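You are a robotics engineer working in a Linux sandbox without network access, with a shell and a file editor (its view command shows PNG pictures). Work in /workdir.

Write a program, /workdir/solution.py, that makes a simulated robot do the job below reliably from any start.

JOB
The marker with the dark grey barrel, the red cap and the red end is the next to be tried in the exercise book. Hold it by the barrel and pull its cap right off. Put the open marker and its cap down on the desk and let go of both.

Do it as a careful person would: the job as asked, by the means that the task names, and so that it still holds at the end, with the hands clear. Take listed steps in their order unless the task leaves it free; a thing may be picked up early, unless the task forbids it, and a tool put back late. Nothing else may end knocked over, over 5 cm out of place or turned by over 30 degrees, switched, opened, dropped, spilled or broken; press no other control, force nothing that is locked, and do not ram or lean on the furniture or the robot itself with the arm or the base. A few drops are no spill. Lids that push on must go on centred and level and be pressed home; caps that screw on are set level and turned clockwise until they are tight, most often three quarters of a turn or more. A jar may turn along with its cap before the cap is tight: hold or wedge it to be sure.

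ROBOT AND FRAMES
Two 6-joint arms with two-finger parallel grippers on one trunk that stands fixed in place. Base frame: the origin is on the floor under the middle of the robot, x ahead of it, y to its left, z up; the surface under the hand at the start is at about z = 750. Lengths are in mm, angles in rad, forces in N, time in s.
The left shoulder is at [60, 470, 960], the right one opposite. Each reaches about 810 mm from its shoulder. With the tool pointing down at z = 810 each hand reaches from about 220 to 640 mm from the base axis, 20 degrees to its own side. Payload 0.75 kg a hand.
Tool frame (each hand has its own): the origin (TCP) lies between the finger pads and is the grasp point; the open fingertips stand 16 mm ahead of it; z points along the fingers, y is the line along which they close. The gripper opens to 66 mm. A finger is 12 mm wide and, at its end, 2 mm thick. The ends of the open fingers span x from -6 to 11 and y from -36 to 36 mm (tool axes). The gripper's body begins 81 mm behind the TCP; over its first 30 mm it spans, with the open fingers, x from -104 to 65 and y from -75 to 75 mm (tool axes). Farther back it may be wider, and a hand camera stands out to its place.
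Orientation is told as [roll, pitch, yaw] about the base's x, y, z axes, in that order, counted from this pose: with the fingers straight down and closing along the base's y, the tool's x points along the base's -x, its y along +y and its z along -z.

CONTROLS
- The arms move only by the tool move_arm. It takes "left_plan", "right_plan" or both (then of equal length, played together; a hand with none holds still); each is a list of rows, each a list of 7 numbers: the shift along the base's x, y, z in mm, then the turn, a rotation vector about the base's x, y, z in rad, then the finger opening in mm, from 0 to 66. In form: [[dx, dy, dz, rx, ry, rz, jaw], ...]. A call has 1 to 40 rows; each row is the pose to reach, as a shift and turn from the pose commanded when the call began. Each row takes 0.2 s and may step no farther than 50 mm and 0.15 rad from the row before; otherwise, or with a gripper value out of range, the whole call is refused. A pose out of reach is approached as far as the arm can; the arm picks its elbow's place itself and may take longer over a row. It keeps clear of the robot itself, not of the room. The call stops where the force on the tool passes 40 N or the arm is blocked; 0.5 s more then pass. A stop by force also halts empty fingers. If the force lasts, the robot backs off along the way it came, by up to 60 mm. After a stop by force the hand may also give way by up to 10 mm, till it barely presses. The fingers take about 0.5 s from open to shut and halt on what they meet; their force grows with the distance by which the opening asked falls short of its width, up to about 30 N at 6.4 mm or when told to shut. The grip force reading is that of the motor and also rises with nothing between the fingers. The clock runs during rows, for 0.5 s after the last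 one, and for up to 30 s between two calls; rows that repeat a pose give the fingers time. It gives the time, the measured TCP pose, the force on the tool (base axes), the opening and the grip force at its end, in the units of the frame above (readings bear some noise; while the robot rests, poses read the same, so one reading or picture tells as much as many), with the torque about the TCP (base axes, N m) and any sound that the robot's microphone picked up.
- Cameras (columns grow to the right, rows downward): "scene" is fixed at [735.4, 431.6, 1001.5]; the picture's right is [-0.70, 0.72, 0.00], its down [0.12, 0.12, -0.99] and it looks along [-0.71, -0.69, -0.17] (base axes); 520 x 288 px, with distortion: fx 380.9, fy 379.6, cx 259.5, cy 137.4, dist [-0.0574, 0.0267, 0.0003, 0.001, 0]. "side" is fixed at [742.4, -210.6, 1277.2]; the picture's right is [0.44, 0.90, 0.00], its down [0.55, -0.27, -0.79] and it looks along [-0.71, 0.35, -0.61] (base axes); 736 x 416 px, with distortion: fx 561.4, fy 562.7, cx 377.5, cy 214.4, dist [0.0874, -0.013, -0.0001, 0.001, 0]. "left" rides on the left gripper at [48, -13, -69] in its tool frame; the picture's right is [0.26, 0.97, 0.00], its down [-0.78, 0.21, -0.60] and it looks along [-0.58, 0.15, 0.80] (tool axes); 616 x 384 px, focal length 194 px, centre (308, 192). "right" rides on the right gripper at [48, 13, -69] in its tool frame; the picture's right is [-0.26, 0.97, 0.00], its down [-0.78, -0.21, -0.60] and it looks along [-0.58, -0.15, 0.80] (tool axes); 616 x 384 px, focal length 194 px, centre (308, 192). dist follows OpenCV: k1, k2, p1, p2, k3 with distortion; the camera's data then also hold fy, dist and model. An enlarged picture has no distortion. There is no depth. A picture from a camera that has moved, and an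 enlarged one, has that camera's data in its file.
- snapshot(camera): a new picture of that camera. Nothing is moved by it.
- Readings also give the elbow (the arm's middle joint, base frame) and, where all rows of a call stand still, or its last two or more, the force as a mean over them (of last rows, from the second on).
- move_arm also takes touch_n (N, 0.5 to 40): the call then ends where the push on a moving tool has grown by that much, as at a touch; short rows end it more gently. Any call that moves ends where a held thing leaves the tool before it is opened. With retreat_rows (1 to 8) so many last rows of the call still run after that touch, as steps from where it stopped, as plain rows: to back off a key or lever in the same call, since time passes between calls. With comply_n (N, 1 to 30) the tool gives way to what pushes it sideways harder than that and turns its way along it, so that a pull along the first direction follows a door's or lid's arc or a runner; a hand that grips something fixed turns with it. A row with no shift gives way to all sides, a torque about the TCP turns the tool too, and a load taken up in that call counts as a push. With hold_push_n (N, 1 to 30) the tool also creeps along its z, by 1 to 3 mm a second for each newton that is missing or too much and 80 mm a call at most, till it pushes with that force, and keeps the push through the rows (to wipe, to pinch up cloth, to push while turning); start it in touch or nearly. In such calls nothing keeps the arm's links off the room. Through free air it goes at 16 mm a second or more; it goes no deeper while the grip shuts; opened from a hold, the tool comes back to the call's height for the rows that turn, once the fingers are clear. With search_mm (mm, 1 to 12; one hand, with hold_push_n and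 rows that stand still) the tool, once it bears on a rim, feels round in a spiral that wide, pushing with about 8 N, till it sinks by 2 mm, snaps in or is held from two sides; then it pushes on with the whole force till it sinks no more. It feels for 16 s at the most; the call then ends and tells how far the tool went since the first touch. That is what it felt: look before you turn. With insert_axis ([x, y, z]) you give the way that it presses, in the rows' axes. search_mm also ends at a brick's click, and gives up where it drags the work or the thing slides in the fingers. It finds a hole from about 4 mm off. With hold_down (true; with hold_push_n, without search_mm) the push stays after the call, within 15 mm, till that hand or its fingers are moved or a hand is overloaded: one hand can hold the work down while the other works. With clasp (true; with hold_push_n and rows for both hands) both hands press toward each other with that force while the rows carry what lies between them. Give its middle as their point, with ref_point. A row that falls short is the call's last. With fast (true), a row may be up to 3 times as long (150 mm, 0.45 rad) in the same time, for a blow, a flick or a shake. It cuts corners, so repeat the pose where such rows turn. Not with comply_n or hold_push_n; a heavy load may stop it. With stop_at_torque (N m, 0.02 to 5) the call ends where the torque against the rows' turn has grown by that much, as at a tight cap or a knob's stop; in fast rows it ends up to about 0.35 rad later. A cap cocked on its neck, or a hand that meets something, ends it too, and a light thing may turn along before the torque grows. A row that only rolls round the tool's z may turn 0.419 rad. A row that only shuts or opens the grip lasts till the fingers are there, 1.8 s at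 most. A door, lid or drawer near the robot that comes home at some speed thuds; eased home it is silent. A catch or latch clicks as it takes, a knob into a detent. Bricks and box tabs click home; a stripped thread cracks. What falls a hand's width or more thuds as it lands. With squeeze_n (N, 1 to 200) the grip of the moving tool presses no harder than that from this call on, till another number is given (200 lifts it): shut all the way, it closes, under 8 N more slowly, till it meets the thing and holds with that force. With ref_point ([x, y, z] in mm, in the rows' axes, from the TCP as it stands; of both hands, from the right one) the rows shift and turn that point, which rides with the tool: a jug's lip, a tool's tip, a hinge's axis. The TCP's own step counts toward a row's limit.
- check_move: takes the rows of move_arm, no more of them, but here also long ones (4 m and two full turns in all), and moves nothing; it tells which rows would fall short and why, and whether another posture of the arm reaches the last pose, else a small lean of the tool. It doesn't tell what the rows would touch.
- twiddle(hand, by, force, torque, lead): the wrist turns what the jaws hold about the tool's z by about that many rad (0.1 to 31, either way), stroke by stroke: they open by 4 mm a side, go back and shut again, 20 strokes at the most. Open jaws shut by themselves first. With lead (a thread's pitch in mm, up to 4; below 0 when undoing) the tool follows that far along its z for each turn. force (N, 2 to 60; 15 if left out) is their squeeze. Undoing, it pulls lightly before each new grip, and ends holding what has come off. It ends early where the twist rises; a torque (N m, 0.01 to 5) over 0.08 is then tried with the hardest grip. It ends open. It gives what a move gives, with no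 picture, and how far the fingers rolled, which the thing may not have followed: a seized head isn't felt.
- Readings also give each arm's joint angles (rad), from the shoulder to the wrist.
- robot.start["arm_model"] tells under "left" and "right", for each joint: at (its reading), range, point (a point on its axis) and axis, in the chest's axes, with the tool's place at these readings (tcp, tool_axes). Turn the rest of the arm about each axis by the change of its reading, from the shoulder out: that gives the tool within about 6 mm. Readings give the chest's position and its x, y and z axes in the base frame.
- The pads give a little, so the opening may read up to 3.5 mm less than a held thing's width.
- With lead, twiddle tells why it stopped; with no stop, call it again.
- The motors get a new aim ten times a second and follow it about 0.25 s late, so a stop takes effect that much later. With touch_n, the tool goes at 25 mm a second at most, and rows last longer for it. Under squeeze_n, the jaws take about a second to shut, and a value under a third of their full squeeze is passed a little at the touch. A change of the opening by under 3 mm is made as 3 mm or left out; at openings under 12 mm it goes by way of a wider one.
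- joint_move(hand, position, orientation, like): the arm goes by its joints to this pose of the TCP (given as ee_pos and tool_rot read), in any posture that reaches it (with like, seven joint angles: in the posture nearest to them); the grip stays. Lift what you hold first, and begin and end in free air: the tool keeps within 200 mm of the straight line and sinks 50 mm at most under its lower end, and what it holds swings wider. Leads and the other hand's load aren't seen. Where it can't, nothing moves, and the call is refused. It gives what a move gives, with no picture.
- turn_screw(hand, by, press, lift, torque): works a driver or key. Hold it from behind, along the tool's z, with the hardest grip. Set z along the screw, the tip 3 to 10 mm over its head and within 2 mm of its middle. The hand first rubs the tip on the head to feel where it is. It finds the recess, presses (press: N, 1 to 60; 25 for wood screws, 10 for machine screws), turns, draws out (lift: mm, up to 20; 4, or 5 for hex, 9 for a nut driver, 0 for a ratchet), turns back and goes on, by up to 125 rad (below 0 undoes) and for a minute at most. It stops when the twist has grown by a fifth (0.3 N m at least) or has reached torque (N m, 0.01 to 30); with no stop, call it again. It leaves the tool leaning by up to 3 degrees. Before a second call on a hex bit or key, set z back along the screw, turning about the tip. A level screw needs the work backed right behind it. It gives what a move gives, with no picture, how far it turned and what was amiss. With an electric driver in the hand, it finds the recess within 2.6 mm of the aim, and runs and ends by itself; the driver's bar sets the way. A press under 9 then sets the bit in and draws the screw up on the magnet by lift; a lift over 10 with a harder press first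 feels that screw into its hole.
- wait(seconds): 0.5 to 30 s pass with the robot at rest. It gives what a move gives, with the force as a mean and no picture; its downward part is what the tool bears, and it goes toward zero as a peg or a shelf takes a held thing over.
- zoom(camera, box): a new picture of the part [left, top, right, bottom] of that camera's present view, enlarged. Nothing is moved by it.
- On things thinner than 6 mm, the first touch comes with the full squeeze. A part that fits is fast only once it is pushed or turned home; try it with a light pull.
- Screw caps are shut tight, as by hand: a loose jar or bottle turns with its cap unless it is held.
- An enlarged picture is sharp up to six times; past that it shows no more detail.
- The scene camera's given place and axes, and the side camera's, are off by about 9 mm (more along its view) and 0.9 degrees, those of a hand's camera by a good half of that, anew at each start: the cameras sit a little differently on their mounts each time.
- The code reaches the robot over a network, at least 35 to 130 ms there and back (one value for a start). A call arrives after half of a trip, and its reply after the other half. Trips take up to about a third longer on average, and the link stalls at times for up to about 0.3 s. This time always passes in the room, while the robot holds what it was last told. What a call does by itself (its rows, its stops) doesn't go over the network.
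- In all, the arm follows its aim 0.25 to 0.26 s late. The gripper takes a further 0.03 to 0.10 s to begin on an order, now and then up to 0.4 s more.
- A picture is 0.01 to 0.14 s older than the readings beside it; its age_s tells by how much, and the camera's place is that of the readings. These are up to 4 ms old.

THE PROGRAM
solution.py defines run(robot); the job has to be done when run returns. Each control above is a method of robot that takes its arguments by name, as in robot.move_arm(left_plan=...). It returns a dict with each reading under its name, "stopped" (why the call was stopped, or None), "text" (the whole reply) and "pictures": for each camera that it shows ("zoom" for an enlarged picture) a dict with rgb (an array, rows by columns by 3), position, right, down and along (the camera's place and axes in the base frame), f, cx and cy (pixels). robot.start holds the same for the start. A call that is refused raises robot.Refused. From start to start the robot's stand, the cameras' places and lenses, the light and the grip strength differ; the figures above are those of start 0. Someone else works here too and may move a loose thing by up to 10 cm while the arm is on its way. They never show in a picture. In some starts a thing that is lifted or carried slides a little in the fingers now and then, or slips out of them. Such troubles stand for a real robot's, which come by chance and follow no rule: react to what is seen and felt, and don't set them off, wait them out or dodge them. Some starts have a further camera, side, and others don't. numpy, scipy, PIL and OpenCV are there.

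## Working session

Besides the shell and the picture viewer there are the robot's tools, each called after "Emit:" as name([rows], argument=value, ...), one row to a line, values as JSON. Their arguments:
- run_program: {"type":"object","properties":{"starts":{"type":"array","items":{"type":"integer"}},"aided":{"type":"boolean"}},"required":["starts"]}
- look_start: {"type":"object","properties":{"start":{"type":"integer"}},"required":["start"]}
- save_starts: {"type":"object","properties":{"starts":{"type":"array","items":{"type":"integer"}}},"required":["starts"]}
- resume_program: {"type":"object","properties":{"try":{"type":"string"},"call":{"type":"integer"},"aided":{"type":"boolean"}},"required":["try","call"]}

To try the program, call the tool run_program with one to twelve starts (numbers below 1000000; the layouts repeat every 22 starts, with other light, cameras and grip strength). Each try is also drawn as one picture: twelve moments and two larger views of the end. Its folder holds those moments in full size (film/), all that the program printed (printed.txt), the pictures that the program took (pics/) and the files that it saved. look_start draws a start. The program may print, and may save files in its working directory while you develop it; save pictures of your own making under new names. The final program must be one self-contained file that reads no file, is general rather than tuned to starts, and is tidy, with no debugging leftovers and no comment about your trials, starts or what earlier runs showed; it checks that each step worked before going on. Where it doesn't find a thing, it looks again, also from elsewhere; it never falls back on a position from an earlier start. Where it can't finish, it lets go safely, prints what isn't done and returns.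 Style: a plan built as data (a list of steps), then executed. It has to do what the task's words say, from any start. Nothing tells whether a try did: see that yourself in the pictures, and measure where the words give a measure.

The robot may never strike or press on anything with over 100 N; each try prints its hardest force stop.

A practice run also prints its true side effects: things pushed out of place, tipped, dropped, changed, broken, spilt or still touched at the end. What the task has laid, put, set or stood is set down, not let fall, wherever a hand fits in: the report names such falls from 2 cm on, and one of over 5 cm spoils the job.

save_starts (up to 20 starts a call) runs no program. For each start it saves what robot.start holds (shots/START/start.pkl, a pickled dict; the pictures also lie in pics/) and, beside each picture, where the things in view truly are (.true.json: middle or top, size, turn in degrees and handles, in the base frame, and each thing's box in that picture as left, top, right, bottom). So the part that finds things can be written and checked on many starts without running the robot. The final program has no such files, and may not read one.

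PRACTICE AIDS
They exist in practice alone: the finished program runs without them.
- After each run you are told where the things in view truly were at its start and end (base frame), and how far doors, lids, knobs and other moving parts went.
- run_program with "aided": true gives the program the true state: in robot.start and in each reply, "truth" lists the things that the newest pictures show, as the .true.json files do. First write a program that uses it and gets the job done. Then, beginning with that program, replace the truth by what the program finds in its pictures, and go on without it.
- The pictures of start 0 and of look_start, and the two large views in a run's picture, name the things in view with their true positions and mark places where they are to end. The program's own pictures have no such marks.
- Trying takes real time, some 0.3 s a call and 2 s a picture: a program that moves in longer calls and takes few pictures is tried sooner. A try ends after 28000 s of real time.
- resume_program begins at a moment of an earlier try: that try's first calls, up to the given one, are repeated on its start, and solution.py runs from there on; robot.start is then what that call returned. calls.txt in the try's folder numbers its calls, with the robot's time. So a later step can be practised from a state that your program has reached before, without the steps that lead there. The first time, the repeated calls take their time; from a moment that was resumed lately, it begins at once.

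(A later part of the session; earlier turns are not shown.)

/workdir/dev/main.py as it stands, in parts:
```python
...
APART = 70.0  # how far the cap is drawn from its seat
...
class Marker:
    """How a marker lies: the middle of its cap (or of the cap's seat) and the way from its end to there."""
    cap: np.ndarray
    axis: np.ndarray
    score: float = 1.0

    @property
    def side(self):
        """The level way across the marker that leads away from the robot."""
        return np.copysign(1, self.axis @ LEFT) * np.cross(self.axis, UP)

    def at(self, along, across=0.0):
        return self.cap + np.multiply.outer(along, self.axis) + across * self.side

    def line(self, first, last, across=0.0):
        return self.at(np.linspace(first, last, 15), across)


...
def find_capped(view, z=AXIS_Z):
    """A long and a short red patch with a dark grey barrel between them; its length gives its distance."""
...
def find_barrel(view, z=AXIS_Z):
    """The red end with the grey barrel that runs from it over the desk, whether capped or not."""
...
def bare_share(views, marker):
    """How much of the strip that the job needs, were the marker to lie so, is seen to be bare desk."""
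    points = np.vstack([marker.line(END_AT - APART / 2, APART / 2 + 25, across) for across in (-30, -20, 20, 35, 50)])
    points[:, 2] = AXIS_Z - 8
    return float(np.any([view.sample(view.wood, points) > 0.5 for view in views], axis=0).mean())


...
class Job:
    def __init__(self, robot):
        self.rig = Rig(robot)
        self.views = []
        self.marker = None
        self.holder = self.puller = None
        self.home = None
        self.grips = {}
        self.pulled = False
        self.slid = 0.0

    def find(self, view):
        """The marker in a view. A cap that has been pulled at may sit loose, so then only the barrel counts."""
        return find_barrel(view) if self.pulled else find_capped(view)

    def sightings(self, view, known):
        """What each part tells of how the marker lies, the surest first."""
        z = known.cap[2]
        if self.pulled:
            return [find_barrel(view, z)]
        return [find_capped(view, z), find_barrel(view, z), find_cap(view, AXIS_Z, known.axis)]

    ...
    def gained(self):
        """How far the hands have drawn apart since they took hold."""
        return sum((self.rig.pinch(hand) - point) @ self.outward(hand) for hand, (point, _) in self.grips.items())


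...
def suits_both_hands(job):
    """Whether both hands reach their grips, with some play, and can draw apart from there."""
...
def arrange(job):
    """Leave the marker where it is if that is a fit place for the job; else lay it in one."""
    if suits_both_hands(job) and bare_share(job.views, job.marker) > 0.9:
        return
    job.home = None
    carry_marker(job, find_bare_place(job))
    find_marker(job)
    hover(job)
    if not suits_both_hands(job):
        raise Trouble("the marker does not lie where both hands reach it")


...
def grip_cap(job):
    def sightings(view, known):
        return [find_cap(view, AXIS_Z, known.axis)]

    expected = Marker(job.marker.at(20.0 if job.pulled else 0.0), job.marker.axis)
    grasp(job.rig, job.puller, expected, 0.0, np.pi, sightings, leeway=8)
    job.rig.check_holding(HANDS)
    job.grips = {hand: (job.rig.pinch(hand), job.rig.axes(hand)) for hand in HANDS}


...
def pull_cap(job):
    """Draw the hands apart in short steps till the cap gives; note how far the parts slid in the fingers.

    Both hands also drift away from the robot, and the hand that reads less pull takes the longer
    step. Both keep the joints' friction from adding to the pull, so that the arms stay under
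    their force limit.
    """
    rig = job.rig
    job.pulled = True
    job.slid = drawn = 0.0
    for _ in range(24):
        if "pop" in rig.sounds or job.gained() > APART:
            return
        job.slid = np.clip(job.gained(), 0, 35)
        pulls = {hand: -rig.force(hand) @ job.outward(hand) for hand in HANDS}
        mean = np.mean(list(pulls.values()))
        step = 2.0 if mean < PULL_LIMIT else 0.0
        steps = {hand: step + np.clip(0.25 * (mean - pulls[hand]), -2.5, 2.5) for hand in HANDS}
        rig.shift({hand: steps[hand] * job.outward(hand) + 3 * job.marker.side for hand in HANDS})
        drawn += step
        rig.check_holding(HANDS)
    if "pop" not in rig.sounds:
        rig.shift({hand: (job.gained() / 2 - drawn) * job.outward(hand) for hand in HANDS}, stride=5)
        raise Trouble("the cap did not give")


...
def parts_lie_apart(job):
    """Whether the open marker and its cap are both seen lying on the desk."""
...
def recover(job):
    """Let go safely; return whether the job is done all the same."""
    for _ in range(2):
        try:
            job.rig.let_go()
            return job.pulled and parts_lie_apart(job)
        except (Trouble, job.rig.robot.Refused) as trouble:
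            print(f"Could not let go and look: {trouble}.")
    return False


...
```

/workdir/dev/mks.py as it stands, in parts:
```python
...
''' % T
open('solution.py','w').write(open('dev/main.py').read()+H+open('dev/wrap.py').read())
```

```bash
cd /workdir && python - <<'E'
p='dev/main.py'
s=open(p).read()
def rep(a,b):
    global s
    assert s.count(a)==1,(s.count(a),a)
    s=s.replace(a,b)
rep('''        self.pulled = False
''','')
rep('''    def find(self, view):
        """The marker in a view. A cap that has been pulled at may sit loose, so then only the barrel counts."""
        return find_barrel(view) if self.pulled else find_capped(view)
''','''    @property
    def unseated(self):
        """Whether the cap has been heard to leave its seat."""
        return "pop" in self.rig.sounds

    def find(self, view):
        """The marker in a view. An unseated cap may lie anywhere along the neck, so then only the barrel counts."""
        return find_barrel(view) if self.unseated else find_capped(view)
''')
rep('''        if self.pulled:
''','''        if self.unseated:
''')
rep('''    if suits_both_hands(job) and bare_share(job.views, job.marker) > 0.9:
''','''    if job.unseated or (suits_both_hands(job) and bare_share(job.views, job.marker) > 0.9):
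''')
rep('20.0 if job.pulled else 0.0','20.0 if job.unseated else 0.0')
rep('''    job.pulled = True
''','')
rep('''        if "pop" in rig.sounds or job.gained() > APART:''','''        if job.unseated or job.gained() > APART:''')
rep('''    if "pop" not in rig.sounds:''','''    if not job.unseated:''')
rep('return job.pulled and parts_lie_apart(job)','return job.unseated and parts_lie_apart(job)')
open(p,'w').write(s)
E
grep -n "pulled" dev/main.py; sed -n '/^class Job/,$p' dev/main.py; python dev/mks.py 22:left,-2 25:left,6 28:left,5
```

```text
class Job:
    def __init__(self, robot):
        self.rig = Rig(robot)
        self.views = []
        self.marker = None
        self.holder = self.puller = None
        self.home = None
        self.grips = {}
        self.slid = 0.0

    @property
    def unseated(self):
        """Whether the cap has been heard to leave its seat."""
        return "pop" in self.rig.sounds

    def find(self, view):
        """The marker in a view. An unseated cap may lie anywhere along the neck, so then only the barrel counts."""
        return find_barrel(view) if self.unseated else find_capped(view)

    def sightings(self, view, known):
        """What each part tells of how the marker lies, the surest first."""
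        z = known.cap[2]
        if self.unseated:
            return [find_barrel(view, z)]
        return [find_capped(view, z), find_barrel(view, z), find_cap(view, AXIS_Z, known.axis)]

    def outward(self, hand):
        return self.marker.axis if hand == self.puller else -self.marker.axis

    def gained(self):
        """How far the hands have drawn apart since they took hold."""
        return sum((self.rig.pinch(hand) - point) @ self.outward(hand) for hand, (point, _) in self.grips.items())


def look_round(job):
    """Yield the views of all cameras from where the hands are, then from one lookout after another."""
    rig = job.rig
    for lookout in (None, *LOOKOUTS):
        if lookout:
            x, y, height = lookout
            rig.jaw.update({hand: WIDE_JAW for hand in HANDS})
            rig.go({hand: (x * AHEAD - y * inward + (AXIS_Z + height) * UP, leaning(inward))
                    for hand, inward in INWARD.items()}, within=20)
        job.views = [rig.look(camera) for camera in rig.cameras]
        yield job.views


def find_marker(job):
    """Take the place that most cameras agree on."""
    for views in look_round(job):
        found = [marker for marker in map(job.find, views) if marker]
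        if found:
            group = max(([m for m in found if norm(m.cap - first.cap) < 70 and m.axis @ first.axis > 0.8]
                         for first in found), key=len)
            cap = level(np.median([m.cap for m in group], axis=0)) + AXIS_Z * UP
            job.marker = Marker(cap, unit(np.median([m.axis for m in group], axis=0)))
            return
    raise Trouble("the marker is not in sight")


def easy_facing(hand, marker):
    """The way for a hand to face: along the marker if that lies across the robot's front, else straight inward."""
    agreement = marker.axis @ INWARD[hand]
    return np.sign(agreement) * marker.axis if abs(agreement) > 0.97 else INWARD[hand]


def hover(job):
    """Bring both hands over the marker and see that it still lies there."""
    rig = job.rig
    for _ in range(4):
        marker = job.marker
        job.holder, job.puller = ("right", "left") if marker.axis @ LEFT > 0 else ("left", "right")
        facing = easy_facing(job.holder, marker)
        over = marker.at(MIDDLE_AT) + HIGH * UP
        over[0] = np.clip(over[0], 270, 480)
        rig.go({job.holder: (over - 30 * facing, leaning(facing)),
                job.puller: (over + 115 * facing, leaning(-facing))}, within=10)
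        views = [rig.look(job.holder), rig.look(job.puller)]
        job.views += views
        seen = job.find(views[0]) or job.find(views[1])
        if seen is None:
            find_marker(job)
            continue
        job.marker = seen
        if norm(level(seen.cap - marker.cap)) < 35 and seen.axis @ INWARD[job.holder] > -0.2:
            return
    raise Trouble("the marker is not seen from close by")


def grasp(rig, hand, marker, along, turn, sightings, leeway):
    """Come down over a place on the marker, checking by sight on the way, and shut the fingers on it.

    The hand faces the way of the marker's axis, turned by turn. Returns how the marker lay.
    """
    def look_again(known):
        for seen in filter(None, sightings(rig.look(hand), known)):
            if norm(level(seen.at(along) - known.at(along))) < 45 and seen.axis @ known.axis > 0.9:
                return seen
        raise Trouble("the marker is no longer where it was")

    def goal(height):
        return marker.at(along) + height * UP, leaning(turned(marker.axis, turn))

    marker = look_again(marker)
    rig.jaw[hand] = READY_JAW
    for _ in range(3):
        rig.go({hand: goal(LOW)})
        marker = look_again(marker)
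        shift, twist = rig.way_to(hand, *goal(LOW))
        if norm(level(shift)) > 6 or abs(twist[2]) > 0.07:
            continue
        rig.touch_down({hand: goal(0)})
        miss = look_again(marker).at(along) - rig.pinch(hand)
        if abs(miss @ marker.axis) < leeway and abs(miss @ marker.side) < 9:
            rig.set_jaws([hand], SHUT_JAW)
            rig.check_holding([hand])
            return marker
        rig.rise([hand], LOW + 10)
    raise Trouble("the fingers did not get round the marker")


def suits_both_hands(job):
    """Whether both hands reach their grips, with some play, and can draw apart from there."""
    marker = job.marker
    routes = {}
    for hand, along, facing in ((job.holder, BARREL_GRIP_AT, marker.axis), (job.puller, 0.0, -marker.axis)):
        grip = marker.at(along)
        routes[hand] = [(grip - 8 * AHEAD, leaning(turned(facing, play))) for play in (-0.08, 0.08)]
        routes[hand].append((grip - APART / 2 * facing + 35 * AHEAD, leaning(facing)))
    return abs(marker.axis @ LEFT) > 0.8 and job.rig.can_reach(routes)


def find_bare_place(job):
    """The middle of a bare strip of desk in front of the robot, near the marker."""
    places = [np.array([x, y, AXIS_Z]) for x, y in product(range(290, 400, 15), range(-120, 121, 30))]
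    return max(places, key=lambda place: bare_share(job.views, Marker(place - MIDDLE_AT * LEFT, LEFT))
               - norm(place - job.marker.at(MIDDLE_AT)) / 2000)


def carry_marker(job, place):
    """Pick the marker up with one hand and lay it across the robot's front."""
    rig, marker = job.rig, job.marker
    middle = marker.at(MIDDLE_AT)
    choices = [(hand, flip + skew, skew) for hand, flip, skew in product(HANDS, (0, np.pi), (0, -0.3, 0.3, -0.6, 0.6))]
    choices.sort(key=lambda choice: (abs(choice[2]), -turned(marker.axis, choice[1]) @ INWARD[choice[0]]))
    parked = None
    for hand, turn, _ in choices:
        other = "left" if hand == "right" else "right"
        if other != parked:
            parked = other
            rig.go({h: (np.array([350.0, middle[1], AXIS_Z + HIGH + 30]) - (300 if h == other else 40) * INWARD[h],
                        leaning(INWARD[h])) for h in HANDS}, within=20)
        axes = leaning(turned(marker.axis, turn))
        if rig.can_reach({hand: [(middle + HIGH * UP, axes), (middle - 8 * AHEAD, axes)]}):
            break
    else:
        raise Trouble("the marker lies out of reach")
    rig.go({hand: (middle + HIGH * UP, axes)}, within=10)
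    grasp(rig, hand, marker, MIDDLE_AT, turn, job.sightings, leeway=15)
    height = rig.pinch(hand)[2] + LIFT
    rig.lift({hand: height})
    rig.carry({hand: (level(place) + height * UP, leaning(easy_facing(hand, marker)))})
    rig.let_go()


def arrange(job):
    """Leave the marker where it is if that is a fit place for the job; else lay it in one."""
    if job.unseated or (suits_both_hands(job) and bare_share(job.views, job.marker) > 0.9):
        return
    job.home = None
    carry_marker(job, find_bare_place(job))
    find_marker(job)
    hover(job)
    if not suits_both_hands(job):
        raise Trouble("the marker does not lie where both hands reach it")


def grip_barrel(job):
    job.marker = grasp(job.rig, job.holder, job.marker, BARREL_GRIP_AT, 0.0, job.sightings, leeway=12)
    if job.home is None:
        job.home = job.marker.at(MIDDLE_AT)


def grip_cap(job):
    def sightings(view, known):
        return [find_cap(view, AXIS_Z, known.axis)]

    expected = Marker(job.marker.at(20.0 if job.unseated else 0.0), job.marker.axis)
    grasp(job.rig, job.puller, expected, 0.0, np.pi, sightings, leeway=8)
    job.rig.check_holding(HANDS)
    job.grips = {hand: (job.rig.pinch(hand), job.rig.axes(hand)) for hand in HANDS}


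def lift_marker(job):
    """Raise the marker just clear of the desk with both hands."""
    job.rig.lift({hand: point[2] + LIFT for hand, (point, _) in job.grips.items()})


def pull_cap(job):
    """Draw the hands apart in short steps till the cap gives; note how far the parts slid in the fingers.

    Both hands also drift away from the robot, and the hand that reads less pull takes the longer
    step. Both keep the joints' friction from adding to the pull, so that the arms stay under
    their force limit.
    """
    rig = job.rig
    job.slid = drawn = 0.0
    for _ in range(24):
        if job.unseated or job.gained() > APART:
            return
        job.slid = np.clip(job.gained(), 0, 35)
        pulls = {hand: -rig.force(hand) @ job.outward(hand) for hand in HANDS}
        mean = np.mean(list(pulls.values()))
        step = 2.0 if mean < PULL_LIMIT else 0.0
        steps = {hand: step + np.clip(0.25 * (mean - pulls[hand]), -2.5, 2.5) for hand in HANDS}
        rig.shift({hand: steps[hand] * job.outward(hand) + 3 * job.marker.side for hand in HANDS})
        drawn += step
        rig.check_holding(HANDS)
    if not job.unseated:
        rig.shift({hand: (job.gained() / 2 - drawn) * job.outward(hand) for hand in HANDS}, stride=5)
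        raise Trouble("the cap did not give")


def draw_clear(job):
    """Take the cap well away from the tip and see that nothing sticks in it."""
    rig = job.rig
    lacking = APART + job.slid - job.gained()
    rig.shift({hand: lacking / 2 * job.outward(hand) + 5 * UP for hand in HANDS}, stride=5)
    rig.check_holding(HANDS)
    view = rig.look(job.puller)
    cap = find_cap(view, rig.pinch(job.puller)[2], job.marker.axis)
    if cap is None or view.mean(view.grey, cap.line(-36, -27)) > 0.5 > view.mean(view.grey, cap.line(-36, -27, 14)):
        raise Trouble("the cap is not seen clear of the marker")


def put_down(job):
    """Set both parts on the desk, either side of where the marker was first taken, and open the fingers."""
    rig = job.rig
    back = level(job.home - job.marker.at(MIDDLE_AT))
    goals = {hand: (point + back + (APART + job.slid) / 2 * job.outward(hand) + LIFT * UP, axes)
             for hand, (point, axes) in job.grips.items()}
    rig.carry(goals)
    rig.touch_down(goals)
    rig.set_jaws(HANDS, READY_JAW)


def withdraw(job):
    job.rig.rise(HANDS, HIGH + 15)


def parts_lie_apart(job):
    """Whether the open marker and its cap are both seen lying on the desk."""
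    marker_seen = cap_seen = False
    for views in look_round(job):
        if any(map(find_capped, views)):
            return False
        marker_seen = marker_seen or any(map(find_open_marker, views))
        cap_seen = cap_seen or any(map(find_loose_cap, views))
        if marker_seen and cap_seen:
            return True
    return False


def inspect(job):
    if not parts_lie_apart(job):
        raise Trouble("the open marker and its cap are not both seen on the desk")


PLAN = [
    ("find the marker", find_marker),
    ("bring the hands over it", hover),
    ("see that both hands can work on it", arrange),
    ("grip the barrel", grip_barrel),
    ("grip the cap", grip_cap),
    ("lift the marker", lift_marker),
    ("pull the cap off", pull_cap),
    ("draw the cap clear", draw_clear),
    ("put both parts down", put_down),
    ("raise the hands", withdraw),
    ("see that both parts lie on the desk", inspect),
]


def execute(job):
    """Run the plan; return the names of the steps that are not done."""
    for index, (name, step) in enumerate(PLAN):
        try:
            step(job)
        except (Trouble, job.rig.robot.Refused) as trouble:
            print(f"Could not {name}: {trouble}.")
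            return [name for name, _ in PLAN[index:]]
    return []


def recover(job):
    """Let go safely; return whether the job is done all the same."""
    for _ in range(2):
        try:
            job.rig.let_go()
            return job.unseated and parts_lie_apart(job)
        except (Trouble, job.rig.robot.Refused) as trouble:
            print(f"Could not let go and look: {trouble}.")
    return False


def run(robot):
    job = Job(robot)
    for _ in range(ATTEMPTS):
        undone = execute(job)
        if not undone or recover(job):
            print("Done: the open marker and its cap lie on the desk.")
            return
    print("Not done: " + "; ".join(undone) + ".")
```

Emit:
run_program(starts=[22,25,28], aided=true)

```text
start 22: the program ran to its end; ended at 97 s after 137 calls; force stops 0; side effects: none; picture: runs/023_start22/film.png
truly, at the start (base frame, mm): red permanent marker middle [388.0, 33.0, 758.0], turned -90.0 degrees; red permanent marker cap middle [395.0, 88.0, 759.0], turned -89.0 degrees; exercise book's left page middle [589.0, 99.0, 754.0], its own corners [[477.0, 154.0, 753.0], [494.0, 17.0, 752.0], [702.0, 44.0, 752.0], [685.0, 180.0, 756.0]], 100% lying open; scale tare key middle [523.0, 335.0, 766.0], slid to -0.0 (shut 0.0, open 2.0); exercise book cover middle [590.0, 97.0, 752.0], turned to 0.0 degrees (shut 180.0, open 0.0); exercise book's right page middle [607.0, -40.0, 754.0], its own corners [[494.0, 15.0, 752.0], [511.0, -121.0, 754.0], [720.0, -95.0, 753.0], [702.0, 42.0, 752.0]], 100% lying open; exercise book middle [607.0, -41.0, 752.0], turned -83.0 degrees
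truly, at the end (base frame, mm): red permanent marker middle [396.0, -2.0, 758.0], turned -7.0 degrees; red permanent marker cap middle [398.0, 155.0, 758.0], turned -83.0 degrees; exercise book's left page middle [589.0, 99.0, 754.0], its own corners [[477.0, 154.0, 753.0], [494.0, 17.0, 752.0], [702.0, 44.0, 752.0], [685.0, 180.0, 756.0]], 100% lying open; exercise book cover middle [590.0, 97.0, 752.0], turned to 0.0 degrees (shut 180.0, open 0.0); exercise book's right page middle [607.0, -40.0, 754.0], its own corners [[494.0, 15.0, 752.0], [511.0, -121.0, 754.0], [720.0, -95.0, 753.0], [702.0, 42.0, 752.0]], 100% lying open; exercise book middle [607.0, -41.0, 752.0], turned -83.0 degrees; desk scale middle [606.0, 380.0, 759.0], turned -98.0 degrees; controller back button middle [728.0, -237.0, 786.0], slid to -0.0 (shut 0.0, open 2.0); controller pairing button middle [740.0, -222.0, 786.0], slid to -0.0 (shut 0.0, open 2.0); game controller middle [712.0, -237.0, 768.0], turned -90.0 degrees; thumb stick middle [756.0, -224.0, 793.0], turned to 0.0 degrees (shut 0.0, open 20.0)
truly, parts that move: scale tare key slides from 0 (shut) to 2 (open) mm: -0 at the start, -0 to -0 on the way, -0 at the end; exercise book cover turns from 180 (shut) to 0 (open) degrees: 0 at the start, 0 to 0 on the way, 0 at the end; controller back button slides from 0 (shut) to 2 (open) mm: -0 at the start, -0 to -0 on the way, -0 at the end; controller pairing button slides from 0 (shut) to 2 (open) mm: -0 at the start, -0 to -0 on the way, -0 at the end; thumb stick turns from 0 (shut) to 20 (open) degrees: 0 at the start, 0 to 0 on the way, 0 at the end; scale power key slides from 0 (shut) to 2 (open) mm: -0 at the start, -0 to -0 on the way, -0 at the end
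! slack ('left', -2)
Could not draw the cap clear: injected.
Done: the open marker and its cap lie on the desk.

start 25: the program ran to its end; ended at 130 s after 164 calls; force stops 0; side effects: none; picture: runs/023_start25/film.png
truly, at the start (base frame, mm): red permanent marker middle [388.0, 33.0, 758.0], turned -90.0 degrees; red permanent marker cap middle [395.0, 88.0, 759.0], turned -89.0 degrees; scale tare key middle [523.0, 335.0, 766.0], slid to -0.0 (shut 0.0, open 2.0); exercise book's right page middle [607.0, -40.0, 754.0], its own corners [[494.0, 16.0, 752.0], [511.0, -121.0, 754.0], [720.0, -95.0, 753.0], [702.0, 42.0, 752.0]], 100% lying open; exercise book middle [607.0, -41.0, 752.0], turned -83.0 degrees; exercise book's left page middle [589.0, 99.0, 754.0], its own corners [[477.0, 154.0, 753.0], [494.0, 17.0, 752.0], [702.0, 44.0, 752.0], [685.0, 180.0, 756.0]], 100% lying open; exercise book cover middle [590.0, 97.0, 752.0], turned to 0.0 degrees (shut 180.0, open 0.0); scale power key middle [538.0, 446.0, 766.0], slid to -0.0 (shut 0.0, open 2.0); desk scale middle [606.0, 380.0, 759.0], turned -98.0 degrees; controller back button middle [728.0, -237.0, 786.0], slid to -0.0 (shut 0.0, open 2.0); controller pairing button middle [740.0, -221.0, 786.0], slid to -0.0 (shut 0.0, open 2.0); game controller middle [712.0, -237.0, 768.0], turned -90.0 degrees; thumb stick middle [756.0, -224.0, 793.0], turned to 0.0 degrees (shut 0.0, open 20.0); charging pad middle [500.0, -485.0, 754.0], turned -90.0 degrees
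truly, at the end (base frame, mm): red permanent marker middle [387.0, 1.0, 758.0], turned 173.0 degrees; red permanent marker cap middle [402.0, 118.0, 758.0], turned -83.0 degrees; exercise book's left page middle [589.0, 99.0, 754.0], its own corners [[477.0, 154.0, 753.0], [494.0, 17.0, 752.0], [702.0, 44.0, 752.0], [685.0, 180.0, 756.0]], 100% lying open; exercise book cover middle [590.0, 97.0, 752.0], turned to 0.0 degrees (shut 180.0, open 0.0); exercise book's right page middle [607.0, -40.0, 754.0], its own corners [[494.0, 16.0, 752.0], [511.0, -121.0, 754.0], [720.0, -95.0, 753.0], [702.0, 42.0, 752.0]], 100% lying open; exercise book middle [607.0, -41.0, 752.0], turned -83.0 degrees; scale tare key middle [523.0, 335.0, 766.0], slid to -0.0 (shut 0.0, open 2.0); desk scale middle [606.0, 380.0, 759.0], turned -98.0 degrees; scale power key middle [538.0, 446.0, 766.0], slid to -0.0 (shut 0.0, open 2.0); controller back button middle [728.0, -237.0, 786.0], slid to -0.0 (shut 0.0, open 2.0); controller pairing button middle [740.0, -221.0, 786.0], slid to -0.0 (shut 0.0, open 2.0); game controller middle [712.0, -237.0, 768.0], turned -90.0 degrees; thumb stick middle [756.0, -224.0, 793.0], turned to 0.0 degrees (shut 0.0, open 20.0)
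truly, parts that move: scale tare key slides from 0 (shut) to 2 (open) mm: -0 at the start, -0 to -0 on the way, -0 at the end; exercise book cover turns from 180 (shut) to 0 (open) degrees: 0 at the start, 0 to 0 on the way, 0 at the end; scale power key slides from 0 (shut) to 2 (open) mm: -0 at the start, -0 to -0 on the way, -0 at the end; controller back button slides from 0 (shut) to 2 (open) mm: -0 at the start, -0 to -0 on the way, -0 at the end; controller pairing button slides from 0 (shut) to 2 (open) mm: -0 at the start, -0 to -0 on the way, -0 at the end; thumb stick turns from 0 (shut) to 20 (open) degrees: 0 at the start, 0 to 0 on the way, 0 at the end; controller trigger slides from 0 (shut) to 4 (open) mm: -0 at the start, -0 to -0 on the way, -0 at the end
! slack ('left', 6)
Could not pull the cap off: the left hand does not hold its part.
Done: the open marker and its cap lie on the desk.

start 28: the program ran to its end; ended at 60 s after 79 calls; force stops 0; side effects: none; picture: runs/023_start28/film.png
truly, at the start (base frame, mm): red permanent marker middle [388.0, 33.0, 758.0], turned -90.0 degrees; scale tare key middle [523.0, 335.0, 766.0], slid to -0.0 (shut 0.0, open 2.0); red permanent marker cap middle [395.0, 88.0, 759.0], turned -89.0 degrees; scale power key middle [538.0, 446.0, 766.0], slid to -0.0 (shut 0.0, open 2.0); desk scale middle [606.0, 380.0, 759.0], turned -98.0 degrees; exercise book's left page middle [589.0, 99.0, 754.0], its own corners [[477.0, 154.0, 753.0], [494.0, 17.0, 752.0], [702.0, 44.0, 752.0], [685.0, 180.0, 756.0]], 100% lying open; exercise book cover middle [590.0, 97.0, 752.0], turned to 0.0 degrees (shut 180.0, open 0.0); black gel pen cap middle [773.0, 292.0, 756.0], turned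 -61.0 degrees; clear gel pen cap middle [783.0, 311.0, 756.0], turned 101.0 degrees; exercise book middle [607.0, -41.0, 752.0], turned -83.0 degrees; exercise book's right page middle [607.0, -40.0, 754.0], its own corners [[494.0, 15.0, 752.0], [511.0, -121.0, 754.0], [720.0, -95.0, 753.0], [702.0, 42.0, 752.0]], 100% lying open; clear gel pen middle [822.0, 345.0, 755.0], turned -157.0 degrees; clear gel pen middle [823.0, 363.0, 755.0], turned -161.0 degrees; black gel pen middle [825.0, 379.0, 755.0], turned -161.0 degrees; black gel pen cap middle [833.0, 261.0, 756.0], turned 34.0 degrees; black gel pen cap middle [838.0, 247.0, 756.0], turned 77.0 degrees
truly, at the end (base frame, mm): red permanent marker middle [411.0, -17.0, 757.0], turned 83.0 degrees; red permanent marker cap middle [423.0, 114.0, 758.0], turned 169.0 degrees; exercise book's left page middle [589.0, 99.0, 754.0], its own corners [[477.0, 154.0, 753.0], [494.0, 17.0, 752.0], [702.0, 44.0, 752.0], [685.0, 180.0, 756.0]], 100% lying open; exercise book cover middle [590.0, 97.0, 752.0], turned to 0.0 degrees (shut 180.0, open 0.0); scale tare key middle [523.0, 335.0, 766.0], slid to -0.0 (shut 0.0, open 2.0); exercise book's right page middle [607.0, -40.0, 754.0], its own corners [[494.0, 15.0, 752.0], [511.0, -121.0, 754.0], [720.0, -95.0, 753.0], [702.0, 42.0, 752.0]], 100% lying open; exercise book middle [607.0, -41.0, 752.0], turned -83.0 degrees; desk scale middle [606.0, 380.0, 759.0], turned -98.0 degrees; scale power key middle [538.0, 446.0, 766.0], slid to -0.0 (shut 0.0, open 2.0); black gel pen cap middle [773.0, 292.0, 756.0], turned -61.0 degrees; controller back button middle [728.0, -237.0, 786.0], slid to -0.0 (shut 0.0, open 2.0); blue big-tank marker cap middle [788.0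, 20.0, 760.0], turned -76.0 degrees; controller pairing button middle [740.0, -222.0, 786.0], slid to -0.0 (shut 0.0, open 2.0); game controller middle [712.0, -237.0, 768.0], turned -90.0 degrees; navy felt pen cap middle [803.0, 47.0, 755.0], turned -166.0 degrees; pink felt pen cap middle [811.0, 82.0, 755.0], turned 2.0 degrees
truly, parts that move: scale tare key slides from 0 (shut) to 2 (open) mm: -0 at the start, -0 to -0 on the way, -0 at the end; scale power key slides from 0 (shut) to 2 (open) mm: -0 at the start, -0 to -0 on the way, -0 at the end; exercise book cover turns from 180 (shut) to 0 (open) degrees: 0 at the start, 0 to 0 on the way, 0 at the end; controller back button slides from 0 (shut) to 2 (open) mm: -0 at the start, -0 to -0 on the way, -0 at the end; controller pairing button slides from 0 (shut) to 2 (open) mm: -0 at the start, -0 to -0 on the way, -0 at the end; thumb stick turns from 0 (shut) to 20 (open) degrees: 0 at the start, 0 to 0 on the way, 0 at the end
! slack ('left', 5)
Could not draw the cap clear: the cap is not seen clear of the marker.
Done: the open marker and its cap lie on the desk.
```

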